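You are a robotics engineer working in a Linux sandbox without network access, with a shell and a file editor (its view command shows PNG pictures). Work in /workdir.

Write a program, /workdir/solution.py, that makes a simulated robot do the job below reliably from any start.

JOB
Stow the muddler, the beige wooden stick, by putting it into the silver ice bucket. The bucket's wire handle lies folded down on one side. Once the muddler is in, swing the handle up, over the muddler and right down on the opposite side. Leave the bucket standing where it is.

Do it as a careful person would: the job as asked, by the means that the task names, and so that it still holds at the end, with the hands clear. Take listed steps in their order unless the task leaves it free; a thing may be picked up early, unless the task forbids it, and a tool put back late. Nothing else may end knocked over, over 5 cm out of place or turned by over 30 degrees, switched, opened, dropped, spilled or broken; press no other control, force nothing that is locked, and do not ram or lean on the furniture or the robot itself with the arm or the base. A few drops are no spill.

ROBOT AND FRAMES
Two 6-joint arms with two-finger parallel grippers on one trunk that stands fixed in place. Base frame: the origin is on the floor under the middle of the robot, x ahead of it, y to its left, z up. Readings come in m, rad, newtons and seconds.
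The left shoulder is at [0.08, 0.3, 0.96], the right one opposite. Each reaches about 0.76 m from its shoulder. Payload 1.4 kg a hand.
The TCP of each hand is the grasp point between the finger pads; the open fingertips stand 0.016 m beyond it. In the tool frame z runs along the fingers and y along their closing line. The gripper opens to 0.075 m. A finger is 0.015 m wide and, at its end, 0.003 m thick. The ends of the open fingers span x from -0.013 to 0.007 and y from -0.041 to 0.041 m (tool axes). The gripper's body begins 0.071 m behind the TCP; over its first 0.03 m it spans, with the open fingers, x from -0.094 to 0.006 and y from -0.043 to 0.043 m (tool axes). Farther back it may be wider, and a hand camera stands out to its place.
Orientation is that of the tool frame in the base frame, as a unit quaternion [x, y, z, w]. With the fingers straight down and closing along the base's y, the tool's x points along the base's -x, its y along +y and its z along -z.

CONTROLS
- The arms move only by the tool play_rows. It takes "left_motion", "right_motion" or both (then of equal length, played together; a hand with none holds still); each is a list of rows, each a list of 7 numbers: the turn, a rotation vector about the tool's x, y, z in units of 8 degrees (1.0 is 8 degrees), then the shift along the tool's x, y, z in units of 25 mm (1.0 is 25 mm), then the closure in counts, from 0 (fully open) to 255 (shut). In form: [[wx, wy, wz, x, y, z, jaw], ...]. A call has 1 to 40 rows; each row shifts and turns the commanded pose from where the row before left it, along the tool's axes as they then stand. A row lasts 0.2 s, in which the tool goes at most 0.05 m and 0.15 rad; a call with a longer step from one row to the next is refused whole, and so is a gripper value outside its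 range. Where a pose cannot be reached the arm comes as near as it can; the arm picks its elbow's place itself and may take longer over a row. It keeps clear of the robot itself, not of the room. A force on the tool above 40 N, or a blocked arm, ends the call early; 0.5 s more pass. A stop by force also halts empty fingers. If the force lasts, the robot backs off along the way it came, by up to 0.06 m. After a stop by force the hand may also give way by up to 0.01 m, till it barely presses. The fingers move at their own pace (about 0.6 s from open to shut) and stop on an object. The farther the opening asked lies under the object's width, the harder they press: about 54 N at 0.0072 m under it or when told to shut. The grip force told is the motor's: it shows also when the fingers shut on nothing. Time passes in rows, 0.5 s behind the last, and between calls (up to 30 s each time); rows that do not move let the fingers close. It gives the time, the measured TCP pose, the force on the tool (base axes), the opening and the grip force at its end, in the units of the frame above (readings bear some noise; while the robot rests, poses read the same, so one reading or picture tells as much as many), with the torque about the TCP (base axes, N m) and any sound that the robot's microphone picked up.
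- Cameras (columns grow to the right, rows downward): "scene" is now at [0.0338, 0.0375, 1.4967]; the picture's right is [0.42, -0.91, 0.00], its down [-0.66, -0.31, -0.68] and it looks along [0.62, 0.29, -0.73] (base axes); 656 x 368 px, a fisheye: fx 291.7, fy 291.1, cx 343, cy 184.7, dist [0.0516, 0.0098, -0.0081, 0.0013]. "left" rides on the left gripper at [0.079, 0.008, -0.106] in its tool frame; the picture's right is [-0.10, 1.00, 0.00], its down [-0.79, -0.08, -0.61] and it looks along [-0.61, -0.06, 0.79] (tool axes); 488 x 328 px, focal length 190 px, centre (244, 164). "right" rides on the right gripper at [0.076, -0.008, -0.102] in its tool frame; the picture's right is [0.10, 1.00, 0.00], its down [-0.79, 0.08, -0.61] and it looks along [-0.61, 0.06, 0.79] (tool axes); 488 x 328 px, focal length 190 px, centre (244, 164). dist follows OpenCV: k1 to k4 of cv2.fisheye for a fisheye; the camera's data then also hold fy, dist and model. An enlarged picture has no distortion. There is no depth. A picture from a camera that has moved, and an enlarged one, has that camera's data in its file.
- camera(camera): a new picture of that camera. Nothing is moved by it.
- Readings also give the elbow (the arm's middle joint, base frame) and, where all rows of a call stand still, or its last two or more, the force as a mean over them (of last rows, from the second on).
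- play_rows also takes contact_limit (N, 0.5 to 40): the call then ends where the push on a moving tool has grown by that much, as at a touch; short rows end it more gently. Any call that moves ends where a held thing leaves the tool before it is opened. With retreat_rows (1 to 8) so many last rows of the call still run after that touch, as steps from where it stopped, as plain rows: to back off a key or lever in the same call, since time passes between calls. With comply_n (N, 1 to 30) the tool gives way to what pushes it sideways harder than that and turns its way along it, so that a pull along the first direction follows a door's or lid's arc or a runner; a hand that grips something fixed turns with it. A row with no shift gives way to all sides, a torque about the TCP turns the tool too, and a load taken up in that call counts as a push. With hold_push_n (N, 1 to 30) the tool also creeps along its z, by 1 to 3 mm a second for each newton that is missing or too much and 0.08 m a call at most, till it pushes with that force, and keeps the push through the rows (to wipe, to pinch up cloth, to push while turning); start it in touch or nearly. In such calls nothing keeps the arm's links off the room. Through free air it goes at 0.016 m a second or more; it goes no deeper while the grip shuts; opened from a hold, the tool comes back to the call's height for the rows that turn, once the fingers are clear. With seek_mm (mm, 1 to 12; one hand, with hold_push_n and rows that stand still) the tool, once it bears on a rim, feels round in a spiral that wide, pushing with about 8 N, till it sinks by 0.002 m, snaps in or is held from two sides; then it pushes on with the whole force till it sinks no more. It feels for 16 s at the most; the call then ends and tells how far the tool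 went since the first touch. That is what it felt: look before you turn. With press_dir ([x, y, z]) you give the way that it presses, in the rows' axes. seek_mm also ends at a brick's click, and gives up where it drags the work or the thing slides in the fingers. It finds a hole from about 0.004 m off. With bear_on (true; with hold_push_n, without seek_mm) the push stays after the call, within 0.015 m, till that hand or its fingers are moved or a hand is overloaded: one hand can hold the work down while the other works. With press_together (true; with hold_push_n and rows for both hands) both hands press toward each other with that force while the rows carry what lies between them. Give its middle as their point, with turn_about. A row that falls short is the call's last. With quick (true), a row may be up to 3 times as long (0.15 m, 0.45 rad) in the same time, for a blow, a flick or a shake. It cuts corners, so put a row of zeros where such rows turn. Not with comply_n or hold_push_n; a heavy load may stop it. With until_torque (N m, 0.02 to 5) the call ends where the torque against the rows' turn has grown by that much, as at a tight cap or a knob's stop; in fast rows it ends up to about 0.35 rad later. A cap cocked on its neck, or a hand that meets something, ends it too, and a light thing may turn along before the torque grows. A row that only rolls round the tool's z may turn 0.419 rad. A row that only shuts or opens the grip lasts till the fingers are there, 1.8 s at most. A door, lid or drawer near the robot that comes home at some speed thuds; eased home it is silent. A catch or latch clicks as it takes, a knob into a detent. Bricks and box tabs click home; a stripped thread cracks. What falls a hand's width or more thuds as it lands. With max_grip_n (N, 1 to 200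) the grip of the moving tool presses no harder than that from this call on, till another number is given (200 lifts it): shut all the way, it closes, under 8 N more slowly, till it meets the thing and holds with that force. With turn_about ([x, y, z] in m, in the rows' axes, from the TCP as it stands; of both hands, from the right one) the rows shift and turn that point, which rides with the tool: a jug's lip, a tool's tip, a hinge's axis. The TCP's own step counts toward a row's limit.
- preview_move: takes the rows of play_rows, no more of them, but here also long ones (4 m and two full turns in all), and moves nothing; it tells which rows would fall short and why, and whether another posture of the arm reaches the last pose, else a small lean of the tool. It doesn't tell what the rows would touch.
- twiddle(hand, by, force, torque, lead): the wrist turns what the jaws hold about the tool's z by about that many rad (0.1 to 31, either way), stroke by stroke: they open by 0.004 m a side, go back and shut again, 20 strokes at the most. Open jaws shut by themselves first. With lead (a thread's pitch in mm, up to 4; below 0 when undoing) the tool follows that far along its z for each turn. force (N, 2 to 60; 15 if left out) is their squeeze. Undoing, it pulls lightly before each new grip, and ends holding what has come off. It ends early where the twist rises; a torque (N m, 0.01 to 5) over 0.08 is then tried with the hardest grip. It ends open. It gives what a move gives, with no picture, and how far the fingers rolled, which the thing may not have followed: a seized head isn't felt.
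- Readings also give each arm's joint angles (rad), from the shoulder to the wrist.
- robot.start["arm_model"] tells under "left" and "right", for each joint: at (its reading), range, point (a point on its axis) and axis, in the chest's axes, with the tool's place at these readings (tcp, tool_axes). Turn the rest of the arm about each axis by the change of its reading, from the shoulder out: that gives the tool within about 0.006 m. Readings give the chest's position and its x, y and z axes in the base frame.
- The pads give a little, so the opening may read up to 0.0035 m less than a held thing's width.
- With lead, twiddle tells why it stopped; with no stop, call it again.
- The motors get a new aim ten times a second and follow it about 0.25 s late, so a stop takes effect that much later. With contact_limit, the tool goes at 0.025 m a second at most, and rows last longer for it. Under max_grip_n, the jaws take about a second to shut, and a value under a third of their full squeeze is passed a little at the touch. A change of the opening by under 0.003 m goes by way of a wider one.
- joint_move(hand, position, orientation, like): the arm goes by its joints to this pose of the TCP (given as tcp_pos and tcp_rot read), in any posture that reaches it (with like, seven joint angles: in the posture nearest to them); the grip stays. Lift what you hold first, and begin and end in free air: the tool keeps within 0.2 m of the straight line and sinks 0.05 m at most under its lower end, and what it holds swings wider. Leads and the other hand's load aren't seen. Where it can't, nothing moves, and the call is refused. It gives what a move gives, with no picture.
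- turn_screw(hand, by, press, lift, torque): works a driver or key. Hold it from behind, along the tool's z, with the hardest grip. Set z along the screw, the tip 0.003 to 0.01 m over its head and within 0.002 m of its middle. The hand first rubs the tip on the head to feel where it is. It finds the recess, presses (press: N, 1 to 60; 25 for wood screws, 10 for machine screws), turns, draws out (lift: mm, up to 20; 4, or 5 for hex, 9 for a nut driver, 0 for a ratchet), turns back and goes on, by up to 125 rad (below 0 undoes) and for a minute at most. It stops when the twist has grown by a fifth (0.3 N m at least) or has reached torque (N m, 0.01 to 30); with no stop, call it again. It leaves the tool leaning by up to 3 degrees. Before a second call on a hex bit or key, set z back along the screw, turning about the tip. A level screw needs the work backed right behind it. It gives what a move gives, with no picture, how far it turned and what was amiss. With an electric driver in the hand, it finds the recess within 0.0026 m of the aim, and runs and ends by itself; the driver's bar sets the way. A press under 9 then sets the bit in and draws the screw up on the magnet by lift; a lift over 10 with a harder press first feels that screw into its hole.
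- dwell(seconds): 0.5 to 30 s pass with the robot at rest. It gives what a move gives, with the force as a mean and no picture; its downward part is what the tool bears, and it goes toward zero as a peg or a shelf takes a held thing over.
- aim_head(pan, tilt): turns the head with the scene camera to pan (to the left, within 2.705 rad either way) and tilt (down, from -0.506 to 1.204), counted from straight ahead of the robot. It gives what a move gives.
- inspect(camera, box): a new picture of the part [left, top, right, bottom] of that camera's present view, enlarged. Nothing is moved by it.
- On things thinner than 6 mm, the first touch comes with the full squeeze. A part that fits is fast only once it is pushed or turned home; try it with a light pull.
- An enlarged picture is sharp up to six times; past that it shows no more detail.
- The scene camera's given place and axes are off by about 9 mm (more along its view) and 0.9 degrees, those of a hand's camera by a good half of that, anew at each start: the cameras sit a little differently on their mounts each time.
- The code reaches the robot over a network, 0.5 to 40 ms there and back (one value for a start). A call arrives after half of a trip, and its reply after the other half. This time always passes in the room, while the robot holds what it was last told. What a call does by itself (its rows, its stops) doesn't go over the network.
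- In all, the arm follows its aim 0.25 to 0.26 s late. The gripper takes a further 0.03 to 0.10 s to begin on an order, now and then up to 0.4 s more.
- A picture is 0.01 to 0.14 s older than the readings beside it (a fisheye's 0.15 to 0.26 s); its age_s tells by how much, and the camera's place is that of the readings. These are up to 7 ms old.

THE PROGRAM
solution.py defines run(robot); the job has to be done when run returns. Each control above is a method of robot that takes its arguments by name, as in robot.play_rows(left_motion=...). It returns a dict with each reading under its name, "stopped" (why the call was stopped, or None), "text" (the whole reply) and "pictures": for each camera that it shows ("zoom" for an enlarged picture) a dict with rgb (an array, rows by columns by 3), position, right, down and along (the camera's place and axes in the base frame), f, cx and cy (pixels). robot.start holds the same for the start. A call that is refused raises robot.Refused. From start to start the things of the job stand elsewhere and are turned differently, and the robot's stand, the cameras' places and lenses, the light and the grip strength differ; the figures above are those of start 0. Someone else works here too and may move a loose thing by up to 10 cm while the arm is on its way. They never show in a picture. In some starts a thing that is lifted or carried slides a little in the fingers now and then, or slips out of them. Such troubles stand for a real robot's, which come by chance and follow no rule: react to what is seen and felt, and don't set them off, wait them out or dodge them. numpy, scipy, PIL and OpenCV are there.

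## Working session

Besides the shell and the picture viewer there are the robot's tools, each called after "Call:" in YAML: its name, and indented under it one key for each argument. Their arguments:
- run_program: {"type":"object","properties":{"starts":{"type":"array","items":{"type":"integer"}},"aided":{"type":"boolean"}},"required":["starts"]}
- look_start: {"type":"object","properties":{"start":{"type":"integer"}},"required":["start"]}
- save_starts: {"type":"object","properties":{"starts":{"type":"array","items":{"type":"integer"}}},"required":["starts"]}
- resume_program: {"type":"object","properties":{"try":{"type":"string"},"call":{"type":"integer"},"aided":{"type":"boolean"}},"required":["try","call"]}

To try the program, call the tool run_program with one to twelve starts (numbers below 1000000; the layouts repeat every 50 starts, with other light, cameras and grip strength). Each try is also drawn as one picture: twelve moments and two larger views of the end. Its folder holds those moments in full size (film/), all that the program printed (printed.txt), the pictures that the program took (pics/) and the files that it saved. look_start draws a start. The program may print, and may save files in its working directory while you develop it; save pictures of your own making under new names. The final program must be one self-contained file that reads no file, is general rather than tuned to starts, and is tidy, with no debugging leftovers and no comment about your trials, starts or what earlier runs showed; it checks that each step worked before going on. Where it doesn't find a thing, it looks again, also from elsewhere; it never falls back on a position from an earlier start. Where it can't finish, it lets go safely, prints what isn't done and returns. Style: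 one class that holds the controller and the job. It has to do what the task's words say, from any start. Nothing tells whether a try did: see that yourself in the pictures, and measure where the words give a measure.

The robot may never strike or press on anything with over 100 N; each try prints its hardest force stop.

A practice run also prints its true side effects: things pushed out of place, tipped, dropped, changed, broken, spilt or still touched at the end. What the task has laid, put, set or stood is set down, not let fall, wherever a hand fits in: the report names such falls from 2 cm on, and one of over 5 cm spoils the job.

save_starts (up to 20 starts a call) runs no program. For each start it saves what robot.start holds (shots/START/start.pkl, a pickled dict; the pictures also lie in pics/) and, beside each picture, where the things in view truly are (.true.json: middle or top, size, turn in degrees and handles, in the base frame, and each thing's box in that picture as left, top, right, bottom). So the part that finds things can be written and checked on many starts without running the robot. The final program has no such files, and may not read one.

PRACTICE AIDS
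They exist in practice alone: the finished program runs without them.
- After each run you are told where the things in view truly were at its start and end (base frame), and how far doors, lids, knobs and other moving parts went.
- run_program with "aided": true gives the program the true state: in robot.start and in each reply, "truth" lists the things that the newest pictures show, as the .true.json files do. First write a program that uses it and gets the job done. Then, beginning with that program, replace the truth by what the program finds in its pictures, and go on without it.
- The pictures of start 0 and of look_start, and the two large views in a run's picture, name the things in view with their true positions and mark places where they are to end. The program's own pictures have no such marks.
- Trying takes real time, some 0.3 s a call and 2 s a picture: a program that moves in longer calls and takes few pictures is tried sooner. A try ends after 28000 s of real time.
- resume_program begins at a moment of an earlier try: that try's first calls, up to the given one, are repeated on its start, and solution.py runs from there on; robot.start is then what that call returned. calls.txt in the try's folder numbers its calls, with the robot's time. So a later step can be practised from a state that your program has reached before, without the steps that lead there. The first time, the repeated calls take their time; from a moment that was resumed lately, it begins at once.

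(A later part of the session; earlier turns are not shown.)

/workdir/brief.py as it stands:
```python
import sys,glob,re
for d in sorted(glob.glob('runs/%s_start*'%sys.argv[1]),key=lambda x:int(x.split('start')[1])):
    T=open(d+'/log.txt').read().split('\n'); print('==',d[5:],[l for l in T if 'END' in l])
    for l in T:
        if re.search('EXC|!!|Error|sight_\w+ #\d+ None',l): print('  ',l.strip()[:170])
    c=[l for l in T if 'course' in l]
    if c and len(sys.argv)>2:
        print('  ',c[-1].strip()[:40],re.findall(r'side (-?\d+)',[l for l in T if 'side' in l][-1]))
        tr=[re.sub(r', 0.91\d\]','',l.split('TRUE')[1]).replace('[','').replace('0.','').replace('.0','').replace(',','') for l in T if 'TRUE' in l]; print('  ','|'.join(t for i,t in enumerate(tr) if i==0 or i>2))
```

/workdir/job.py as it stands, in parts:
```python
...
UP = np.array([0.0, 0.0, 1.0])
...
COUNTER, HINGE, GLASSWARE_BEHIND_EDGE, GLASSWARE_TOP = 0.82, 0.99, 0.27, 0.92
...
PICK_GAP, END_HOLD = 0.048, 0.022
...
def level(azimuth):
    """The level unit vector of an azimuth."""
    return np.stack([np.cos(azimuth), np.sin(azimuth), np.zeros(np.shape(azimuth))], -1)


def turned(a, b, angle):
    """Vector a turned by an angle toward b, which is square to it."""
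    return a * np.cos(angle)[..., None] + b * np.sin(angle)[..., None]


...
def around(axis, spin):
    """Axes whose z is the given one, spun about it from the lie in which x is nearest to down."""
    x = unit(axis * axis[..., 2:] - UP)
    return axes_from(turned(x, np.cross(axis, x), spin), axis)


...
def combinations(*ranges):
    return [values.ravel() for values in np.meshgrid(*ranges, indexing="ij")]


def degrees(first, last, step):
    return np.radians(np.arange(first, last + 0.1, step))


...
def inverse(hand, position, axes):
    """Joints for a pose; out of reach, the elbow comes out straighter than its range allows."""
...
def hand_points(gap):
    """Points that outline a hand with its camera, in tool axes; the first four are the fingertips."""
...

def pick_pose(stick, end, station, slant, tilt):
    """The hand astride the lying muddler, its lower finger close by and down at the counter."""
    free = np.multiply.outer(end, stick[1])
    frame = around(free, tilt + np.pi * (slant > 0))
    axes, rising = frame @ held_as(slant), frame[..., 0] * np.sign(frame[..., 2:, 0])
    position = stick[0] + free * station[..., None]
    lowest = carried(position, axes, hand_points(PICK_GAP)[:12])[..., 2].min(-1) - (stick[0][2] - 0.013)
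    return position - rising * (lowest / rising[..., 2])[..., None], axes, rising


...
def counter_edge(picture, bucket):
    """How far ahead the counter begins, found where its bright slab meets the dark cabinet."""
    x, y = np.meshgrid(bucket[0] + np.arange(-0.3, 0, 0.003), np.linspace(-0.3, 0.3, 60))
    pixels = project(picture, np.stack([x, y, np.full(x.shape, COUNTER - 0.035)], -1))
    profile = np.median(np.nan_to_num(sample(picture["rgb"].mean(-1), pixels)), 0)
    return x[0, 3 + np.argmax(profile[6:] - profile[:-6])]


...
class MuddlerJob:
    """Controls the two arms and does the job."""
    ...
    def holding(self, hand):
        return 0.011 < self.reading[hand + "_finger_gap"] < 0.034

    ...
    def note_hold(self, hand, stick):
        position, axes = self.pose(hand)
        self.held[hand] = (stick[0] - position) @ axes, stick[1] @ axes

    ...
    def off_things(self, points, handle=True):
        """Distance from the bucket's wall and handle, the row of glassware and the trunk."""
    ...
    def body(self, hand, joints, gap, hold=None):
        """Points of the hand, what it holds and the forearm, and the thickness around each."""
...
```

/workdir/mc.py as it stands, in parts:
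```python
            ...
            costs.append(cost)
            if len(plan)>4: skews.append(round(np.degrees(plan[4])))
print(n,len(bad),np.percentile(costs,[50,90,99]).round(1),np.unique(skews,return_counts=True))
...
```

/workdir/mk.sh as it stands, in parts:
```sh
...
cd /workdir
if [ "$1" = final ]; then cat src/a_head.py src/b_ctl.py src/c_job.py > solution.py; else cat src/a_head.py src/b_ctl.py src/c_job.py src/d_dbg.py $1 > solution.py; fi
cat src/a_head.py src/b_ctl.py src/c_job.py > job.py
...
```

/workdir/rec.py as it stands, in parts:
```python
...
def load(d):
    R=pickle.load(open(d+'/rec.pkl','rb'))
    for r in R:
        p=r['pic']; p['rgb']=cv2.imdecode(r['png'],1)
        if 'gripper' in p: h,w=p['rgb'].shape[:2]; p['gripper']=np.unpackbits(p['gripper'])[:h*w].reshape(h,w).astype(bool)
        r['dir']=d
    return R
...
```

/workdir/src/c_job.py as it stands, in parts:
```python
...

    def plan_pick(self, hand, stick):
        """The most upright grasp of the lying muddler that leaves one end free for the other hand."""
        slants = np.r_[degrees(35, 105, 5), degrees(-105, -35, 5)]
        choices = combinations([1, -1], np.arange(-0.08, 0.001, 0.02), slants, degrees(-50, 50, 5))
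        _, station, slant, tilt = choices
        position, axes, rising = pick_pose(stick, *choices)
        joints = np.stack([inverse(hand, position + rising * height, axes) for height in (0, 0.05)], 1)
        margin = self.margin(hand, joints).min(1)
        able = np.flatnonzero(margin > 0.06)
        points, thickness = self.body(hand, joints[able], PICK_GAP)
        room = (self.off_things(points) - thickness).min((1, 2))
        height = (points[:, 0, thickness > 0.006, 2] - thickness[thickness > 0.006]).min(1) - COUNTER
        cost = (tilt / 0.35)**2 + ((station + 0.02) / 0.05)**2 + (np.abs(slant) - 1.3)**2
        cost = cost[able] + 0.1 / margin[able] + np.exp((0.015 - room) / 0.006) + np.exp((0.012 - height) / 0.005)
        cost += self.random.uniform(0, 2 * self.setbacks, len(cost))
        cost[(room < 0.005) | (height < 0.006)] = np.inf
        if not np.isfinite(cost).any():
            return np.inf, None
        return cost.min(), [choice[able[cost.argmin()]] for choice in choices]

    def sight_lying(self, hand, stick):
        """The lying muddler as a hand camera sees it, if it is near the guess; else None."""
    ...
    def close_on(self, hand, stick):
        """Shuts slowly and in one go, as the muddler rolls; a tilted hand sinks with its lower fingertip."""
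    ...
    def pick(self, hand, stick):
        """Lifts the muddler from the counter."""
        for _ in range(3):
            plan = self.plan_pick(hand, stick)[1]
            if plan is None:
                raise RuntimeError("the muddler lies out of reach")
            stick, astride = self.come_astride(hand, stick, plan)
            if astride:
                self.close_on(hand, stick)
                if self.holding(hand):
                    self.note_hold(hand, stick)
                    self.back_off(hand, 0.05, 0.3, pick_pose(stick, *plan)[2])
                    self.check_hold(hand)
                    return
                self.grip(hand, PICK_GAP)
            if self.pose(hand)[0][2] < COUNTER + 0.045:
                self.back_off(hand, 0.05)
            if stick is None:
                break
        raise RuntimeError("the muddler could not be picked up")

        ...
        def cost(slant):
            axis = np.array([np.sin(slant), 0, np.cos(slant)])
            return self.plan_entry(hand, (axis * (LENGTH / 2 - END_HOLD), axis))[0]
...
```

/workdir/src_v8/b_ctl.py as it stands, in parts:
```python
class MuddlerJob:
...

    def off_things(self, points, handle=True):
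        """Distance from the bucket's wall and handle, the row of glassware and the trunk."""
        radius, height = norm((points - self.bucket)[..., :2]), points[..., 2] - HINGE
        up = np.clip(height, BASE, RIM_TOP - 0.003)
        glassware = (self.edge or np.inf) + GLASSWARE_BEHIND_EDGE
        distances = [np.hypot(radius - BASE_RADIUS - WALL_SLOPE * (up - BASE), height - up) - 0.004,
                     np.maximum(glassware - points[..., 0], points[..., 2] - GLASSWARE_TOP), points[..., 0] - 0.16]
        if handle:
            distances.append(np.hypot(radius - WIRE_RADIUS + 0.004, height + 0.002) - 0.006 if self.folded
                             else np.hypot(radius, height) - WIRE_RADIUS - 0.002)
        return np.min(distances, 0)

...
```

```bash
cd /workdir; python3 - <<'E'
s=open('src/a_head.py').read()
old=s[s.index('def pick_pose('):s.index('    axes, rising = frame @')]
new='''def squared_up(stick, end, station, skew):
    """The lying muddler as it will turn when fingers that stand askew shut on it."""
    axis = turned(stick[1], np.cross(UP, stick[1]), skew)
    return stick[0] + (stick[1] - axis) * (end * station)[..., None], axis


def pick_pose(stick, end, station, skew, slant, tilt):
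    """The hand astride the lying muddler, its lower finger close by and down at the counter."""
    middle, axis = squared_up(stick, end, station, skew)
    free = axis * end[..., None]
    frame = around(free, tilt + np.pi * (slant > 0))
'''
s=s.replace(old,new).replace("    position = stick[0] + free * station[..., None]\n    lowest","    position = middle + free * station[..., None]\n    lowest")
open('src/a_head.py','w').write(s)
s=open('src/c_job.py').read()
s=s.replace('''    def plan_pick(self, hand, stick):
        """The most upright grasp of the lying muddler that leaves one end free for the other hand."""
''','''    def plan_pick(self, hand, stick, skews=(0.0,)):
        """The most upright grasp of the lying muddler that leaves one end free for the other hand.

        The fingers stand askew to it only if no square grasp is in reach.
        """
''')
s=s.replace('''np.arange(-0.08, 0.001, 0.02), slants, degrees(-50, 50, 5))
        _, station, slant, tilt = choices''','''np.arange(-0.08, 0.001, 0.02), skews, slants, degrees(-50, 50, 5))
        _, station, skew, slant, tilt = choices''')
s=s.replace('''cost = (tilt / 0.35)**2 + ((station + 0.02) / 0.05)**2 + (np.abs(slant) - 1.3)**2''','''cost = (tilt / 0.35)**2 + ((station + 0.02) / 0.05)**2 + (np.abs(slant) - 1.3)**2 + (skew / 0.2)**2''')
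s=s.replace('''        if not np.isfinite(cost).any():
            return np.inf, None
        return cost.min(), [choice[able[cost.argmin()]] for choice in choices]

    def sight_lying''','''        if not np.isfinite(cost).any():
            return self.plan_pick(hand, stick, degrees(-30, 30, 10)) if len(skews) == 1 else (np.inf, None)
        return cost.min(), [choice[able[cost.argmin()]] for choice in choices]

    def sight_lying''')
s=s.replace('''                self.close_on(hand, stick)
                if self.holding(hand):
                    self.note_hold(hand, stick)
''','''                self.close_on(hand, squared_up(stick, *plan[:3]))
                if self.holding(hand):
                    self.note_hold(hand, squared_up(stick, *plan[:3]))
''')
open('src/c_job.py','w').write(s)
E
./mk.sh; sed -i 's/if len(plan)>4: skews.append(round(np.degrees(plan\[4\])))/skews.append(round(np.degrees(plan[2])))/' mc.py
cat > reachmap.py <<'E'
from job import *
import job,pickle,sys
class R: 
    start=pickle.load(open('shots/0/start.pkl','rb')); Refused=ValueError
j=MuddlerJob(R); j.state[-2:]=0.63,0.15
def ch(p): return '.' if p is None else '#' if p[2]==0 else str(int(round(abs(np.degrees(p[2]))/10)))
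for edge in (0.48,0.53):
    j.edge=edge; print('edge',edge)
    for x in (0.74,0.76,0.78,0.80,0.82):
        print(x,' '.join(''.join(ch(j.plan_pick('right',(np.array([x,y,0.833]),level(np.radians(a))))[1]) for a in range(0,180,15)) for y in (-0.02,-0.12,-0.22,-0.32)))
E
time python3 -W ignore reachmap.py; python3 -W ignore reach4.py | head -9
```

```text
edge 0.48
0.74 ######..#### ######.##### ######.##### ######.#####
0.76 #12##....2## #####...#### #####...#### #####...####
0.78 #22#.....3## #1##.....### ####.....### ####.....###
0.8 123........# 12#.......## 1##.......## 1##.......##
0.82 ............ ............ ............ ............
edge 0.53
0.74 ############ ############ ############ ############
0.76 #12####3.1## ############ ############ ############
0.78 #22###1..3## #1#####2#### ############ ############
0.8 1231##....1# #2####..1### ######.1#### 1#####.#####
0.82 23321......1 12###....### 11###...#### 2####...####
0.47 0.78 [(inf, None), (np.float64(5.8), array([-1.  , -0.08,  0.17, -0.79, -0.44]))]
0.47 0.787 [(inf, None), (np.float64(8.2), array([-1.  , -0.08,  0.17, -0.79, -0.52]))]
0.47 0.8 [(inf, None), (np.float64(20.4), array([-1.  , -0.08,  0.52, -1.05, -0.87]))]
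0.48 0.78 [(inf, None), (np.float64(5.0), array([-1.  , -0.08,  0.17, -0.79, -0.35]))]
0.48 0.787 [(inf, None), (np.float64(6.1), array([-1.  , -0.08,  0.17, -0.79, -0.44]))]
0.48 0.8 [(inf, None), (np.float64(11.4), array([-1.  , -0.08, -0.35, -0.79,  0.52]))]
0.49 0.78 [(inf, None), (np.float64(4.6), array([-1.  , -0.08,  0.17, -0.79, -0.35]))]
0.49 0.787 [(inf, None), (np.float64(5.7), array([-1.  , -0.08,  0.17, -0.79, -0.44]))]
0.49 0.8 [(inf, None), (np.float64(8.6), array([-1.  , -0.08, -0.35, -0.79,  0.52]))]
real	0m42.735s
user	0m41.504s
sys	0m1.375s
```

```bash
cd /workdir; python3 - <<'E'
s=open('src/c_job.py').read()
s=s.replace('''        """Lifts the muddler from the counter."""
        for _ in range(3):
            plan = self.plan_pick(hand, stick)[1]
''','''        """Lifts the muddler from the counter."""
        plan = None
        for _ in range(3):
            plan = self.plan_pick(hand, stick)[1] or plan
''')
open('src/c_job.py','w').write(s)
E
./mk.sh; sed -n 30,42p runs/061_start391/calls.txt | tr '\n' ';'
```

```text
30 87.2 s play_rows;31 92.0 s play_rows;32 92.0 s camera;33 93.6 s play_rows;34 98.3 s play_rows;35 99.4 s aim_head;36 99.4 s camera;37 99.4 s inspect;38 101.4 s play_rows;39 102.5 s play_rows;40 103.5 s aim_head;41 103.5 s camera;42 103.6 s inspect;
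```

Call:
resume_program:
  try: "061_start391"
  call: 40
  aided: true

```text
start 391: the program ran to its end; ended at 408 s after 120 calls; force stops 0; side effects: none; picture: runs/062_start391/film.png
truly, at the start (base frame, m): muddler middle [0.692, -0.154, 0.834], turned -166.0 degrees; ice bucket middle [0.617, 0.168, 0.915], turned -96.0 degrees; ice bucket handle middle [0.554, 0.176, 0.987], turned to 93.0 degrees (shut 93.0, open -93.0); jigger middle [0.78, -0.235, 0.864], turned -90.0 degrees; tumbler middle [0.795, -0.35, 0.866], turned -90.0 degrees; garnish dish middle [0.795, 0.33, 0.835], turned -88.0 degrees; top tool unit drawer middle [0.73, -0.122, 0.692], slid to 0.0 (shut 0.0, open 0.475); tumbler middle [0.807, -0.47, 0.866], turned -90.0 degrees
truly, at the end (base frame, m): muddler middle [0.622, 0.175, 0.905], turned -11.0 degrees; ice bucket middle [0.626, 0.169, 0.915], turned -99.0 degrees; ice bucket handle middle [0.689, 0.16, 0.987], turned to -93.0 degrees (shut 93.0, open -93.0); ice cube middle [0.586, 0.154, 0.836], turned -152.0 degrees; ice cube middle [0.627, 0.169, 0.836], turned -92.0 degrees; ice cube middle [0.663, 0.191, 0.836], turned 25.0 degrees; ice cube middle [0.62, 0.126, 0.836], turned -92.0 degrees; cocktail cherry middle [0.779, 0.366, 0.833], turned -40.0 degrees; tumbler middle [0.795, -0.35, 0.866], turned -90.0 degrees; shot glass middle [0.785, 0.53, 0.85], turned -90.0 degrees; ice cube middle [0.659, 0.14, 0.836], turned -32.0 degrees; tumbler middle [0.807, -0.47, 0.866], turned -90.0 degrees; garnish dish middle [0.795, 0.33, 0.835], turned -88.0 degrees; cocktail cherry middle [0.811, 0.4, 0.833], turned -90.0 degrees; tumbler middle [0.795, -0.59, 0.866], turned -90.0 degrees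; jigger middle [0.78, -0.235, 0.864], turned -90.0 degrees
truly, parts that move: ice bucket handle turns from 93 (shut) to -93 (open) degrees: 93 at the start, -93 to 93 on the way, -93 at the end; top tool unit drawer slides from 0 (shut) to 475 (open) mm: 0 at the start, 0 to 0 on the way, 0 at the end; second tool unit drawer slides from 0 (shut) to 475 (open) mm: 0 at the start, 0 to 0 on the way, 0 at the end; third tool unit drawer slides from 0 (shut) to 475 (open) mm: 0 at the start, 0 to 0 on the way, 0 at the end
Done: the muddler is in the bucket and the handle lies on the other side.
```

```bash
cd /workdir; sed -n '/> stow/,/> hand_over/p' runs/062_start391/log.txt | cut -c1-190 | head -40; python3 -W ignore brief.py 062
```

```text
 > stow () call 26 t 187.2
   - find_muddler #29 ([ 0.7701 -0.1169  0.833 ], [ 0.9702  0.2422 -0.    ]) ('true', ([0.787, -0.133, 0.834], -166.0, 0), [0.39, 0.89]) 0.6s
   - plan_pick #29 (inf, None)  0.3s
   - plan_pick #29 (inf, None)  0.3s
   - plan_pick #29 (6.4188, (1, -0.0800, 0.1745, -0.7854, -0.4363))  0.2s
   - plan_pick #29 (6.4188, (1, -0.0800, 0.1745, -0.7854, -0.4363))  0.2s
   > pick (right, ([ 0.7701 -0.1169  0.833 ], [ 0.9702  0.2422 -0.    ])) call 29 t 188.2
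     - plan_pick #29 (6.4188, (1, -0.0800, 0.1745, -0.7854, -0.4363))  0.2s
     - plan_pick #29 (6.4188, (1, -0.0800, 0.1745, -0.7854, -0.4363))  0.2s
     - grip #30 None ('right', (0.048,), 0.048, 0.0, 'F', [3.9, -1.5, 1.2]) 0.0s
     . follow right #31 [ 0.682 -0.112  0.89 ] err [0.8 0.9 2.1] F [-8.2, -3.8, 0.0] gap 0.048
     - sight_lying #32 ([ 0.8007 -0.1337  0.8276], [ 0.9722  0.2342 -0.    ]) ('true', ([0.787, -0.133, 0.834], -166.0, 0), [0.98, 0.46]) 0.4s
     - plan_pick #32 (inf, None)  0.2s
     - plan_pick #32 (inf, None)  0.2s
     - grip #33 None ('right', (0.048,), 0.048, 0.1, 'F', [-2.4, -2.0, 0.0]) 0.0s
     - plan_pick #33 (inf, None)  0.2s
     - plan_pick #33 (inf, None)  0.2s
     - grip #34 None ('right', (0.048,), 0.048, 0.1, 'F', [-1.9, -1.5, 0.5]) 0.0s
   EXC stow RuntimeError('the muddler could not be picked up') 1001
 > draw_back () call 34 t 200.6
   . follow left #35 [0.44 0.43 1.  ] err [-2.1  0.2  4.3] F [-0.5, -1.1, -0.8] gap 0.0748
   . follow right #36 [ 0.44 -0.43  1.  ] err [-0.7 -1.1  0. ] F [-1.2, 0.1, -0.9] gap 0.048
 < draw_back #36   2.2s
 > stow () call 36 t 209.3
   - find_muddler #39 ([ 0.7712 -0.1172  0.833 ], [ 0.97    0.2429 -0.    ]) ('true', ([0.787, -0.133, 0.834], -166.0, 0), [0.35, 0.89]) 0.7s
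   - plan_pick #39 (inf, None)  0.2s
   - plan_pick #39 (inf, None)  0.2s
   - plan_pick #39 (8.1027, (1, -0.0800, 0.1745, -0.7854, -0.4363))  0.2s
   - plan_pick #39 (8.1027, (1, -0.0800, 0.1745, -0.7854, -0.4363))  0.2s
   > pick (right, ([ 0.7712 -0.1172  0.833 ], [ 0.97    0.2429 -0.    ])) call 39 t 210.3
     - plan_pick #39 (7.4184, (1, -0.0800, 0.1745, -0.7854, -0.5236))  0.2s
     - plan_pick #39 (7.4184, (1, -0.0800, 0.1745, -0.7854, -0.5236))  0.2s
     - grip #40 None ('right', (0.048,), 0.048, 0.1, 'F', [2.2, -0.1, -0.7]) 0.0s
     . follow right #41 [ 0.68  -0.107  0.89 ] err [0.3 2.4 2.8] F [-7.6, -3.6, -0.5] gap 0.048
     - sight_lying #42 ([ 0.8    -0.134   0.8278], [ 0.9721  0.2346 -0.    ]) ('true', ([0.787, -0.133, 0.834], -166.0, 0), [1.0, 0.5]) 0.6s
     - plan_pick #42 (inf, None)  0.2s
     - plan_pick #42 (inf, None)  0.3s
     - grip #43 None ('right', (0.048,), 0.048, 0.0, 'F', [-6.2, -3.9, 0.8]) 0.0s
     . follow right #44 [ 0.69 -0.13  0.84] err [1.1 2.9 7.5] F [-7.6, -2.9, 1.4] gap 0.048
     - sight_lying #45 ([ 0.8022 -0.1333  0.8295], [0.9682 0.2501 0.    ]) ('true', ([0.787, -0.134, 0.834], -166.0, 5), [0.97, 0.91]) 0.3s
== 062_start391 [' END t 408.0 calls 120']
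   EXC stow RuntimeError('the muddler could not be picked up') 1001
```

```bash
cd /workdir; python3 - <<'E'
s=open('src/c_job.py').read()
a=s.index('    def plan_pick('); b=s.index('    def sight_lying')
s=s[:a]+'''    def plan_pick(self, hand, stick, stretch=False):
        """The most upright grasp of the lying muddler that leaves one end free for the other hand.

        If no square grasp is in reach, the fingers may stand askew and at the muddler's very end.
        """
        stations, skews = np.arange(-0.08, 0.001, 0.02), [0.0]
        if stretch:
            stations, skews = np.r_[-0.09, stations], degrees(-30, 30, 10)
        slants = np.r_[degrees(35, 105, 5), degrees(-105, -35, 5)]
        choices = combinations([1, -1], stations, skews, slants, degrees(-50, 50, 5))
        _, station, skew, slant, tilt = choices
        position, axes, rising = pick_pose(stick, *choices)
        joints = np.stack([inverse(hand, position + rising * height, axes) for height in (0, 0.05)], 1)
        margin = self.margin(hand, joints).min(1)
        able = np.flatnonzero(margin > 0.06)
        points, thickness = self.body(hand, joints[able], PICK_GAP)
        room = (self.off_things(points) - thickness).min((1, 2))
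        height = (points[:, 0, :, 2] - thickness)[:, thickness > 0.006].min(1) - (stick[0][2] - 0.013)
        cost = (tilt / 0.35)**2 + ((station + 0.02) / 0.05)**2 + (np.abs(slant) - 1.3)**2 + (skew / 0.2)**2
        cost = cost[able] + 0.1 / margin[able] + np.exp((0.015 - room) / 0.006) + np.exp((0.012 - height) / 0.005)
        cost += self.random.uniform(0, 2 * self.setbacks, len(cost))
        cost[(room < 0.005) | (height < 0.006)] = np.inf
        if not np.isfinite(cost).any():
            return (np.inf, None) if stretch else self.plan_pick(hand, stick, True)
        return cost.min(), [choice[able[cost.argmin()]] for choice in choices]

'''+s[b:]
open('src/c_job.py','w').write(s)
E
./mk.sh; python3 -W ignore reachmap.py; python3 -W ignore mc.py
```

```text
edge 0.48
0.74 ######..#### ######.##### ######.##### ######.#####
0.76 #11###...1## ######..#### ######.##### ######.#####
0.78 #12#1....3## #1##1...#### ####1...#### ####1...1###
0.8 1223......1# 11#3.....2## 1##3.....2## 1##2.....2##
0.82 2..........2 2..........3 23.........3 23.........3
edge 0.53
0.74 ############ ############ ############ ############
0.76 #11####3.1## ############ ############ ############
0.78 #12###1..3## #1#####2#### ############ ############
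0.8 1221##....1# #1####..1### ######.1#### 1#####.#####
0.82 22311......1 12###....### 11###...#### 1####...####
992 1 [0.8 3.7 7.8] (array([ 0, 10]), array([990,   1]))
0.808 -0.231 82 0.53 0.281
```

Call:
resume_program:
  try: "061_start391"
  call: 40
  aided: true

```text
start 391: the program ran to its end; ended at 660 s after 206 calls; force stops 0; side effects: none; picture: runs/063_start391/film.png
truly, at the start (base frame, m): muddler middle [0.692, -0.154, 0.834], turned -166.0 degrees; ice bucket middle [0.617, 0.168, 0.915], turned -96.0 degrees; ice bucket handle middle [0.554, 0.176, 0.987], turned to 93.0 degrees (shut 93.0, open -93.0); jigger middle [0.78, -0.235, 0.864], turned -90.0 degrees; tumbler middle [0.795, -0.35, 0.866], turned -90.0 degrees; garnish dish middle [0.795, 0.33, 0.835], turned -88.0 degrees; top tool unit drawer middle [0.73, -0.122, 0.692], slid to 0.0 (shut 0.0, open 0.475); tumbler middle [0.807, -0.47, 0.866], turned -90.0 degrees
truly, at the end (base frame, m): muddler middle [0.615, 0.169, 0.904], turned -6.0 degrees; ice bucket middle [0.62, 0.168, 0.915], turned -97.0 degrees; ice bucket handle middle [0.684, 0.161, 0.987], turned to -93.0 degrees (shut 93.0, open -93.0); ice cube middle [0.58, 0.151, 0.836], turned -150.0 degrees; ice cube middle [0.62, 0.168, 0.836], turned -90.0 degrees; ice cube middle [0.657, 0.19, 0.836], turned 29.0 degrees; cocktail cherry middle [0.779, 0.366, 0.833], turned -40.0 degrees; ice cube middle [0.615, 0.125, 0.836], turned -90.0 degrees; shot glass middle [0.785, 0.53, 0.85], turned -90.0 degrees; ice cube middle [0.653, 0.14, 0.836], turned -30.0 degrees; tumbler middle [0.795, -0.35, 0.866], turned -90.0 degrees; tumbler middle [0.807, -0.47, 0.866], turned -90.0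 degrees; garnish dish middle [0.795, 0.33, 0.835], turned -88.0 degrees; cocktail cherry middle [0.811, 0.4, 0.833], turned -90.0 degrees; tumbler middle [0.795, -0.59, 0.866], turned -90.0 degrees; shot glass middle [0.785, 0.61, 0.85], turned -90.0 degrees
truly, parts that move: ice bucket handle turns from 93 (shut) to -93 (open) degrees: 93 at the start, -93 to 93 on the way, -93 at the end; top tool unit drawer slides from 0 (shut) to 475 (open) mm: 0 at the start, 0 to 0 on the way, 0 at the end; second tool unit drawer slides from 0 (shut) to 475 (open) mm: 0 at the start, 0 to 0 on the way, 0 at the end; third tool unit drawer slides from 0 (shut) to 475 (open) mm: 0 at the start, 0 to 0 on the way, 0 at the end
Done: the muddler is in the bucket and the handle lies on the other side.
```

Call:
resume_program:
  try: "058_start331"
  call: 35
  aided: true

```text
start 331: the program ran to its end; ended at 348 s after 118 calls; force stops 0; side effects: none; picture: runs/064_start331/film.png
truly, at the start (base frame, m): muddler middle [0.732, -0.173, 0.834], turned -108.0 degrees; ice bucket middle [0.652, 0.087, 0.915], turned 62.0 degrees; top tool unit drawer middle [0.78, -0.222, 0.692], slid to 0.0 (shut 0.0, open 0.475); jigger middle [0.83, -0.335, 0.864], turned -90.0 degrees
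truly, at the end (base frame, m): muddler middle [0.803, -0.217, 0.834], turned -100.0 degrees; ice bucket middle [0.652, 0.087, 0.915], turned 62.0 degrees; ice bucket handle middle [0.708, 0.056, 0.987], turned to 93.0 degrees (shut 93.0, open -93.0); shot glass middle [0.835, 0.43, 0.85], turned -90.0 degrees; shot glass middle [0.835, 0.51, 0.85], turned -90.0 degrees; jigger middle [0.83, -0.335, 0.864], turned -90.0 degrees; tumbler middle [0.845, -0.45, 0.866], turned -90.0 degrees
truly, parts that move: top tool unit drawer slides from 0 (shut) to 475 (open) mm: 0 at the start, 0 to 0 on the way, 0 at the end; ice bucket handle turns from 93 (shut) to -93 (open) degrees: 93 at the start, 93 to 93 on the way, 93 at the end; second tool unit drawer slides from 0 (shut) to 475 (open) mm: 0 at the start, 0 to 0 on the way, 0 at the end
Not done: the muddler is not in the bucket; the handle is not swung over (the muddler lies out of reach).
```

```bash
cd /workdir; sed -n '/> stow/,$p' runs/063_start391/log.txt | grep -v -E "plan_pick|draw_back|follow left #[0-9]+ \[0.44|follow right #[0-9]+ \[ 0.44|sight_bucket" | sed -E "s/\('true', \(//; s/ +/ /g" | cut -c1-150 | head -64
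```

```text
 > stow () call 26 t 187.3
 - find_muddler #29 ([ 0.7722 -0.1174 0.833 ], [ 0.9696 0.2449 -0. ]) [0.787, -0.133, 0.834], -166.0, 0), [0.37, 0.93]) 0.6s
 > pick (right, ([ 0.7722 -0.1174 0.833 ], [ 0.9696 0.2449 -0. ])) call 29 t 188.3
 - grip #30 None ('right', (0.048,), 0.0479, 0.1, 'F', [3.3, -0.5, 0.7]) 0.0s
 . follow right #31 [ 0.681 -0.125 0.89 ] err [0.7 0.9 5.2] F [-3.5, -2.1, 0.7] gap 0.0479
 - sight_lying #32 ([ 0.8017 -0.1343 0.8274], [ 0.9717 0.2361 -0. ]) [0.787, -0.133, 0.834], -166.0, 0), [0.96, 0.58]) 0.5s
 - grip #33 None ('right', (0.048,), 0.0479, 0.1, 'F', [-3.2, -1.6, 0.2]) 0.0s
 - grip #34 None ('right', (0.048,), 0.0479, 0.0, 'F', [-3.1, -2.0, 1.0]) 0.0s
 EXC stow RuntimeError('the muddler could not be picked up') 1004
 > stow () call 36 t 211.4
 - find_muddler #39 ([ 0.7734 -0.1177 0.833 ], [ 0.9693 0.2459 -0. ]) [0.787, -0.133, 0.834], -166.0, 0), [0.4, 0.97]) 0.9s
 > pick (right, ([ 0.7734 -0.1177 0.833 ], [ 0.9693 0.2459 -0. ])) call 39 t 212.4
 - grip #40 None ('right', (0.048,), 0.0479, 0.1, 'F', [4.5, -1.4, 0.9]) 0.0s
 . follow right #41 [ 0.682 -0.125 0.89 ] err [1.5 1.9 0.9] F [6.9, 2.3, 0.4] gap 0.0479
 - sight_lying #42 ([ 0.8013 -0.1337 0.8279], [ 0.9709 0.2397 -0. ]) [0.787, -0.133, 0.834], -166.0, 0), [0.93, 0.43]) 0.5s
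 - grip #43 None ('right', (0.048,), 0.0479, 0.0, 'F', [1.5, 0.9, 0.8]) 0.0s
 - grip #44 None ('right', (0.048,), 0.0479, 0.0, 'F', [1.8, 0.5, 0.8]) 0.0s
 EXC stow RuntimeError('the muddler could not be picked up') 1004
 > stow () call 46 t 233.9
 - find_muddler #49 ([ 0.7725 -0.1175 0.833 ], [ 0.9695 0.2452 -0. ]) [0.787, -0.133, 0.834], -166.0, 0), [0.41, 0.95]) 0.9s
 > pick (right, ([ 0.7725 -0.1175 0.833 ], [ 0.9695 0.2452 -0. ])) call 49 t 234.9
 - grip #50 None ('right', (0.048,), 0.0479, 0.0, 'F', [4.4, -0.6, 1.3]) 0.0s
 . follow right #51 [ 0.68 -0.119 0.89 ] err [0.7 2.5 5.3] F [6.2, 1.4, 2.1] gap 0.0479
 - sight_lying #52 ([ 0.8018 -0.134 0.828 ], [ 0.9704 0.2415 -0. ]) [0.787, -0.133, 0.834], -166.0, 0), [0.9, 0.49]) 0.6s
 - grip #53 None ('right', (0.048,), 0.0479, 0.0, 'F', [-1.4, -0.9, 1.6]) 0.0s
 - grip #54 None ('right', (0.048,), 0.0479, 0.1, 'F', [-2.4, -1.1, 0.6]) 0.0s
 EXC stow RuntimeError('the muddler could not be picked up') 1004
 > stow () call 56 t 256.8
 - find_muddler #59 ([ 0.7723 -0.1174 0.833 ], [ 0.9695 0.2451 -0. ]) [0.787, -0.133, 0.834], -166.0, 0), [0.39, 0.94]) 0.6s
 > pick (right, ([ 0.7723 -0.1174 0.833 ], [ 0.9695 0.2451 -0. ])) call 59 t 257.8
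 - grip #60 None ('right', (0.048,), 0.0479, 0.0, 'F', [3.1, -1.3, 1.5]) 0.0s
 . follow right #61 [ 0.679 -0.126 0.89 ] err [-1. 2.3 2.1] F [-7.9, -2.9, -0.4] gap 0.0479
 - sight_lying #62 ([ 0.8002 -0.1334 0.8277], [ 0.9717 0.2364 -0. ]) [0.787, -0.133, 0.834], -166.0, 0), [0.98, 0.46]) 0.4s
 - grip #63 None ('right', (0.048,), 0.0479, 0.0, 'F', [-6.5, -2.4, -0.2]) 0.0s
 . follow right #64 [ 0.677 -0.149 0.822] err [ 5. 0. 17.8] F [-5.5, -1.7, 3.1] gap 0.0478
 - sight_lying #65 ([ 0.8024 -0.134 0.8287], [0.9823 0.1875 0. ]) [0.786, -0.131, 0.834], -167.0, 0), [1.0, 0.86]) 0.4s
 EXC stow RuntimeError('the right arm cannot reach') 700
 . follow right #67 [ 0.654 -0.153 0.875] err [-2.3 0.8 -5.4] F [7.4, 1.6, 0.7] gap 0.048
 > stow () call 68 t 290.6
 - find_muddler #71 ([ 0.7738 -0.1152 0.833 ], [ 0.9745 0.2245 -0. ]) [0.786, -0.131, 0.834], -167.0, 0), [0.42, 0.97]) 0.6s
 > pick (right, ([ 0.7738 -0.1152 0.833 ], [ 0.9745 0.2245 -0. ])) call 71 t 291.6
 - grip #72 None ('right', (0.048,), 0.048, 0.0, 'F', [4.3, -1.1, 1.6]) 0.0s
 . follow right #73 [ 0.678 -0.116 0.89 ] err [0.8 2.8 3.2] F [-9.1, -3.6, -1.0] gap 0.048
 - sight_lying #74 ([ 0.8004 -0.1319 0.8277], [ 0.9773 0.212 -0. ]) [0.786, -0.131, 0.834], -167.0, 0), [0.97, 0.39]) 0.7s
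 - grip #75 None ('right', (0.048,), 0.048, 0.1, 'F', [-3.1, -2.4, 0.3]) 0.0s
 . follow right #76 [ 0.684 -0.139 0.839] err [ 4.7 -1.9 9.3] F [-6.8, -1.8, 2.3] gap 0.048
 - sight_lying #77 ([ 0.8022 -0.1338 0.8297], [0.9798 0.2 0. ]) [0.787, -0.131, 0.834], -167.0, 6), [0.99, 0.85]) 0.5s
 . follow right #78 [ 0.696 -0.143 0.839] err [0.2 0.5 3.8] F [-10.8, -2.2, 0.6] gap 0.048
 - sight_lying #79 ([ 0.8052 -0.1344 0.83 ], [0.985 0.1728 0. ]) [0.789, -0.131, 0.834], -169.0, 18), [0.99, 0.87]) 0.5s
 . follow right #80 [ 0.661 -0.144 0.878] err [-2.2 0.7 -6.6] F [7.3, 2.4, 0.1] gap 0.048
 - grip #81 None ('right', (0.048,), 0.048, 0.0, 'F', [7.2, 2.2, -1.2]) 0.0s
 EXC stow RuntimeError('the muddler could not be picked up') 1004
 > stow () call 83 t 326.9
 - find_muddler #86 ([ 0.7766 -0.1154 0.833 ], [ 0.9791 0.2033 -0. ]) [0.789, -0.131, 0.834], -169.0, 18), [0.41, 0.99]) 0.9s
 > pick (right, ([ 0.7766 -0.1154 0.833 ], [ 0.9791 0.2033 -0. ])) call 86 t 327.9
 - grip #87 None ('right', (0.048,), 0.048, 0.1, 'F', [3.2, -0.8, 1.1]) 0.0s
 . follow right #88 [ 0.683 -0.12 0.89 ] err [1.2 1.9 4.1] F [3.7, 1.7, 2.1] gap 0.048
 - sight_lying #89 ([ 0.8024 -0.1311 0.8281], [ 0.9814 0.192 -0. ]) [0.789, -0.131, 0.834], -169.0, 18), [0.97, 0.41]) 0.6s
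 - grip #90 None ('right', (0.048,), 0.048, 0.0, 'F', [0.0, -0.5, 0.2]) 0.0s
 - grip #91 None ('right', (0.048,), 0.048, 0.0, 'F', [0.3, 0.0, 1.1]) 0.0s
 EXC stow RuntimeError('the muddler could not be picked up') 1004
 > stow () call 93 t 350.1
 - find_muddler #96 ([ 0.7752 -0.1152 0.833 ], [ 0.9793 0.2024 -0. ]) [0.789, -0.131, 0.834], -169.0, 18), [0.41, 0.96]) 0.7s
 > pick (right, ([ 0.7752 -0.1152 0.833 ], [ 0.9793 0.2024 -0. ])) call 96 t 351.1
```

```bash
cd /workdir; cat > reach5.py <<'E'
from job import *
import job,pickle,sys,cv2,json,glob
from PIL import Image
class R: 
    start=pickle.load(open('shots/0/start.pkl','rb')); Refused=ValueError
def load(run):
    rec=pickle.load(open(f'runs/{run}/rec.pkl','rb'))
    j=MuddlerJob(R); j.state[:]=[r for r in rec if r['kind']=='stick'][0]['state']
    f=sorted(glob.glob(f'runs/{run}/pics/*_scene.json'))
    for g in f:
        p={k:np.array(v) if isinstance(v,list) else v for k,v in json.load(open(g)).items()}
        if abs(p['right'][0])<0.05 and abs(p['along'][2]+0.75)<0.02: break
    p['rgb']=np.array(Image.open(g[:-4]+'png').convert('RGB'))
    j.edge=counter_edge(p,j.bucket); print(run,'edge',j.edge,'bias',j.bias['right'].round(3)); return j
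def why(j,stick,hand='right'):
    slants=np.r_[degrees(35,105,5),degrees(-105,-35,5)]
    choices=combinations([1,-1],np.r_[-0.09,np.arange(-0.08,0.001,0.02)],degrees(-40,40,10),slants,degrees(-50,50,5))
    position,axes,rising=pick_pose(stick,*choices)
    joints=np.stack([inverse(hand,position+rising*h,axes) for h in (0,0.05)],1)
    margin=j.margin(hand,joints).min(1); able=np.flatnonzero(margin>0.06)
    points,th=j.body(hand,joints[able],PICK_GAP)
    room=(j.off_things(points)-th).min((1,2)); height=(points[:,0,:,2]-th)[:,th>0.006].min(1)-(stick[0][2]-0.013)
    print(len(able),'height ok',(height>0.006).sum())
    ok=np.flatnonzero(height>0.006)
    for i in ok[np.argsort(-room[ok])[:4]]:
        k=np.unravel_index((j.off_things(points[i])-th).argmin(),(2,len(th)))
        print('  room %.3f h %.3f m %.2f'%(room[i],height[i],margin[able[i]]),[round(float(c[able[i]] if n<2 else np.degrees(c[able[i]])),2) for n,c in enumerate(choices)],k[0],points[i][k].round(3),hand_points(PICK_GAP)[k[1]].round(3))
j=load('063_start391'); why(j,(np.array([0.8017,-0.1343,0.8274]),np.array([0.9717,0.2361,0])))
j=load('064_start331'); why(j,(np.array([0.795,-0.213,0.833]),np.array([0.16,0.987,0]))); why(j,(np.array([0.824,-0.1975,0.8314]),np.array([0.127,0.992,0])))
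E
python3 -W ignore reach5.py
```

```text
063_start391 edge 0.45622288402569794 bias [-0.008  0.003  0.001 -0.023  0.008  0.023]
777 height ok 281
  room 0.001 h 0.016 m 0.26 [1.0, -0.09, 40.0, -70.0, -50.0] 0 [ 0.725 -0.151  0.857] [-0.005 -0.026  0.016]
  room 0.001 h 0.015 m 0.44 [1.0, -0.09, 40.0, -65.0, -50.0] 0 [ 0.725 -0.149  0.857] [-0.005 -0.026  0.016]
  room 0.001 h 0.013 m 0.57 [1.0, -0.09, 40.0, -60.0, -50.0] 0 [ 0.725 -0.148  0.858] [-0.005 -0.026  0.016]
  room 0.001 h 0.011 m 0.68 [1.0, -0.09, 40.0, -55.0, -50.0] 0 [ 0.725 -0.147  0.858] [-0.005 -0.026  0.016]
064_start331 edge 0.5238301449444853 bias [ 0.013 -0.014 -0.003 -0.033  0.021 -0.021]
625 height ok 364
  room 0.005 h 0.017 m 0.25 [1.0, -0.09, 20.0, 105.0, -50.0] 0 [ 0.789 -0.299  0.86 ] [0.006 0.026 0.016]
  room 0.005 h 0.017 m 0.27 [1.0, -0.09, 0.0, -75.0, -50.0] 0 [ 0.789 -0.305  0.86 ] [ 0.006 -0.026  0.016]
  room 0.005 h 0.018 m 0.21 [1.0, -0.09, 0.0, -80.0, -50.0] 0 [ 0.789 -0.295  0.861] [-0.005 -0.026  0.016]
  room 0.005 h 0.010 m 0.23 [1.0, -0.09, 0.0, 80.0, -50.0] 0 [ 0.789 -0.294  0.861] [0.006 0.026 0.016]
11 height ok 0
```

```bash
cd /workdir; python3 - <<'E'
s=open('src/c_job.py').read()
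s=s.replace('''        plan = None
        for _ in range(3):
            plan = self.plan_pick(hand, stick)[1] or plan
''','''        for _ in range(3):
            plan = self.plan_pick(hand, stick)[1]
''')
s=s.replace('''    def plan_pick(self, hand, stick, stretch=False):''','''    def plan_pick(self, hand, stick, stretch=0):''')
s=s.replace('''        If no square grasp is in reach, the fingers may stand askew and at the muddler's very end.
''','''        If there is none, the fingers may stand askew, at its very end, and step by step nearer the glassware.
''')
s=s.replace('''        room = (self.off_things(points) - thickness).min((1, 2))
        height = (points[:, 0, :, 2]''','''        room = (self.off_things(points, leeway=0.012 * stretch) - thickness).min((1, 2))
        height = (points[:, 0, :, 2]''')
s=s.replace('''            return (np.inf, None) if stretch else self.plan_pick(hand, stick, True)
        return cost.min(), [choice[able[cost.argmin()]] for choice in choices]''','''            return self.plan_pick(hand, stick, stretch + 1) if stretch < 4 else (np.inf, None)
        return cost.min() + 2 * stretch, [choice[able[cost.argmin()]] for choice in choices]''')
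open('src/c_job.py','w').write(s)
s=open('src/b_ctl.py').read()
s=s.replace("def off_things(self, points, handle=True):","def off_things(self, points, handle=True, leeway=0.0):")
s=s.replace("(self.edge or np.inf) + GLASSWARE_BEHIND_EDGE\n","(self.edge or np.inf) + GLASSWARE_BEHIND_EDGE + leeway\n")
open('src/b_ctl.py','w').write(s)
E
./mk.sh; sed -i 's/for edge in (0.48,0.53)/for edge in (0.456,0.52)/' reachmap.py; python3 -W ignore reachmap.py
```

```text
edge 0.456
0.74 ########2### ############ ############ ############
0.76 #11####..1## ############ ############ ############
0.78 #2211#...31# #1##1#..#### ####1#.##### ####1#.#1###
0.8 12331.....1# 1133#...121# 1#23#...#22# 1#22#...#22#
0.82 2331.......2 2211.....113 2311.....113 2311.....113
edge 0.52
0.74 ############ ############ ############ ############
0.76 #11####3.1## ############ ############ ############
0.78 #12###1..3## #1#####2#### ############ ############
0.8 1221##....1# #1####2.1### ######21#### 1#####2#####
0.82 22311......1 12####...### 11####..#### 1####2.1####
```

Call:
resume_program:
  try: "061_start391"
  call: 40
  aided: true

```text
start 391: the program ran to its end; ended at 476 s after 126 calls; force stops 0; side effects: none; picture: runs/065_start391/film.png
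truly, at the start (base frame, m): muddler middle [0.692, -0.154, 0.834], turned -166.0 degrees; ice bucket middle [0.617, 0.168, 0.915], turned -96.0 degrees; ice bucket handle middle [0.554, 0.176, 0.987], turned to 93.0 degrees (shut 93.0, open -93.0); jigger middle [0.78, -0.235, 0.864], turned -90.0 degrees; tumbler middle [0.795, -0.35, 0.866], turned -90.0 degrees; garnish dish middle [0.795, 0.33, 0.835], turned -88.0 degrees; top tool unit drawer middle [0.73, -0.122, 0.692], slid to 0.0 (shut 0.0, open 0.475); tumbler middle [0.807, -0.47, 0.866], turned -90.0 degrees
truly, at the end (base frame, m): muddler middle [0.615, 0.168, 0.904], turned -6.0 degrees; ice bucket middle [0.621, 0.168, 0.915], turned -97.0 degrees; ice bucket handle middle [0.684, 0.161, 0.987], turned to -93.0 degrees (shut 93.0, open -93.0); ice cube middle [0.581, 0.151, 0.836], turned -150.0 degrees; ice cube middle [0.621, 0.168, 0.836], turned -90.0 degrees; ice cube middle [0.658, 0.188, 0.836], turned 29.0 degrees; ice cube middle [0.615, 0.125, 0.836], turned -90.0 degrees; cocktail cherry middle [0.779, 0.366, 0.833], turned -40.0 degrees; ice cube middle [0.654, 0.14, 0.836], turned -30.0 degrees; shot glass middle [0.785, 0.53, 0.85], turned -90.0 degrees; tumbler middle [0.795, -0.35, 0.866], turned -90.0 degrees; tumbler middle [0.807, -0.47, 0.866], turned -90.0 degrees; garnish dish middle [0.795, 0.33, 0.835], turned -88.0 degrees; cocktail cherry middle [0.811, 0.4, 0.833], turned -90.0 degrees; tumbler middle [0.795, -0.59, 0.866], turned -90.0 degrees; jigger middle [0.78, -0.235, 0.864], turned -90.0 degrees
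truly, parts that move: ice bucket handle turns from 93 (shut) to -93 (open) degrees: 93 at the start, -93 to 93 on the way, -93 at the end; top tool unit drawer slides from 0 (shut) to 475 (open) mm: 0 at the start, 0 to 0 on the way, 0 at the end; second tool unit drawer slides from 0 (shut) to 475 (open) mm: 0 at the start, 0 to 0 on the way, 0 at the end; third tool unit drawer slides from 0 (shut) to 475 (open) mm: 0 at the start, 0 to 0 on the way, 0 at the end
Done: the muddler is in the bucket and the handle lies on the other side.
```

```bash
cd /workdir; python3 -W ignore brief.py 065; sed -n '/> stow/,/> put_in/p' runs/065_start391/log.txt | grep -v -E "plan_pick #[0-9]+ \(inf|draw_back|follow left #[0-9]+ \[0.44|follow right #[0-9]+ \[ 0.44|sight_bucket" | sed -E "s/\('true', \(//; s/ +/ /g" | uniq | cut -c1-150 | head -44
```

```text
== 065_start391 [' END t 476.1 calls 126']
   EXC stow RuntimeError('the left arm cannot reach') 700
   EXC stow RuntimeError('the left arm cannot reach') 700
 > stow () call 26 t 186.7
 - find_muddler #29 ([ 0.7739 -0.1177 0.833 ], [ 0.9691 0.2467 -0. ]) [0.787, -0.133, 0.834], -166.0, 0), [0.42, 0.98]) 0.9s
 - plan_pick #29 (6.5412, (1, -0.0900, -0.1745, -0.7854, 0.1745)) 0.3s
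 > pick (right, ([ 0.7739 -0.1177 0.833 ], [ 0.9691 0.2467 -0. ])) call 29 t 187.7
 - plan_pick #29 (6.5412, (1, -0.0900, -0.1745, -0.7854, 0.1745)) 0.2s
 - grip #30 None ('right', (0.048,), 0.0477, 0.0, 'F', [2.6, -0.8, 0.9]) 0.0s
 . follow right #31 [ 0.687 -0.15 0.889] err [0.2 0.6 3.7] F [-15.5, -4.0, -0.5] gap 0.0477
 - sight_lying #32 ([ 0.8001 -0.1321 0.8257], [ 0.9714 0.2376 -0. ]) [0.787, -0.133, 0.834], -166.0, 0), [0.94, 0.46]) 0.6s
 - plan_pick #32 (13.3291, (1, -0.0900, 0.1745, -0.7854, -0.6109)) 0.5s
 - grip #33 None ('right', (0.048,), 0.0477, 0.1, 'F', [-7.2, -1.4, -0.3]) 0.0s
 . follow right #34 [ 0.697 -0.118 0.881] err [0.7 0.4 2.3] F [-5.3, -1.7, -1.6] gap 0.0477
 - sight_lying #35 ([ 0.8004 -0.1381 0.8294], [ 0.9738 0.2276 -0. ]) [0.787, -0.133, 0.834], -166.0, 0), [0.99, 0.44]) 0.9s
 . follow right #36 [ 0.702 -0.134 0.867] err [-1.4 0.5 -3.1] F [1.8, 1.5, 2.1] gap 0.0477
 - sight_lying #37 ([ 0.8008 -0.1364 0.8294], [ 0.9737 0.2279 -0. ]) [0.787, -0.133, 0.834], -166.0, 0), [0.98, 0.65]) 0.6s
 . follow right #38 [ 0.709 -0.148 0.829] err [ 1. 7.6 17.5] F [-3.2, 0.9, 5.2] gap 0.0477
 - sight_lying #39 ([ 0.8014 -0.1365 0.8287], [ 0.9749 0.2227 -0. ]) [0.787, -0.133, 0.834], -166.0, 0), [0.95, 0.78]) 0.5s
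 . follow right #40 [ 0.714 -0.158 0.825] err [ 3.9 10.4 21. ] F [-9.3, -1.7, 4.6] gap 0.0477
 - grip #41 None ('right', (0, 5), 0.0235, 6.5, 'F', [-4.1, -0.8, 3.3]) 0.0s
 - grip #42 None ('right', (0,), 0.0228, 50.7, 'F', [-3.8, -0.3, 3.3]) 0.0s
 . follow right #43 [ 0.709 -0.13 0.881] err [ -4. 0.4 -12.7] F [1.3, 0.4, -2.2] gap 0.0228
 - sight_stick #44 ([ 0.7816 -0.1043 0.8472], [ 0.9219 0.3639 -0.1327]) [0.774, -0.117, 0.857], -165.0, 36), [0.89]) 0.3s
 - check_hold #44 None ([-0.0411 0.0059 0.0722], [-0.6067 0.0413 0.7939]) 0.3s
 < pick #44 7.9s
 - plan_entry #44 (inf, None) 0.2s
 - plan_entry #44 (1.7325, (6.1610, 0.0000, 0.7854, 0.4538)) 0.3s
 - plan_entry #44 (0.5526, (6.1610, 0.0000, 0.7854, 0.4189)) 0.3s
 - plan_entry #44 (0.2892, (6.1610, 0.0000, 0.6109, 0.3840)) 0.3s
 - plan_entry #44 (0.3932, (6.1610, 0.0000, 0.6109, 0.3840)) 0.3s
 - plan_entry #44 (1.0203, (6.1610, 0.0000, 0.6109, 0.3840)) 0.3s
 - plan_entry #44 (2.1973, (6.1610, 0.0000, 0.6109, 0.3840)) 0.4s
 - plan_entry #44 (4.7377, (5.1138, 4.4506, 0.9599, 0.3840)) 0.4s
 - best_slant #44 0.3491 2.3s
 > hand_over (right, 0.3491) call 44 t 224.3
 - plan_handover #44 ([ 0.1226 0.6995 1.7065 -1.067 1.1607 -0.3375], 1, -1.1851) 5.2s
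 . follow right #46 [ 0.596 -0.086 1.015] err [ 1.3 0.1 -4.5] F [2.7, 0.6, -2.6] gap 0.0227
 - sight_stick #47 ([ 0.5923 -0.0139 1.0466], [-0.1292 0.8208 0.5564]) [0.591, -0.02, 1.054], -89.0, 52), [1.0]) 0.2s
 - check_hold #47 None ([-0.0378 0.0059 0.0709], [-0.5976 0.0528 0.8001]) 0.2s
 - grip #48 None ('left', (0.048,), 0.0478, 0.0, 'F', [0.9, 0.0, 0.1]) 0.0s
 . follow left #49 [0.56 0.092 1.112] err [ 0.7 -0.2 0.6] F [-6.3, 0.9, -2.2] gap 0.0478
 - sight_stick #50 ([ 0.5961 -0.0166 1.0561], [-0.0544 0.7904 0.6102]) [0.59, -0.021, 1.054], -89.0, 52), [0.91]) 0.4s
 EXC stow RuntimeError('the left arm cannot reach') 700
 . follow left #51 [0.54 0.127 1.132] err [-0.3 1.4 -3.6] F [3.9, -0.1, 1.7] gap 0.0478
 > stow () call 52 t 263.4
 - plan_entry #52 (inf, None) 0.1s
```

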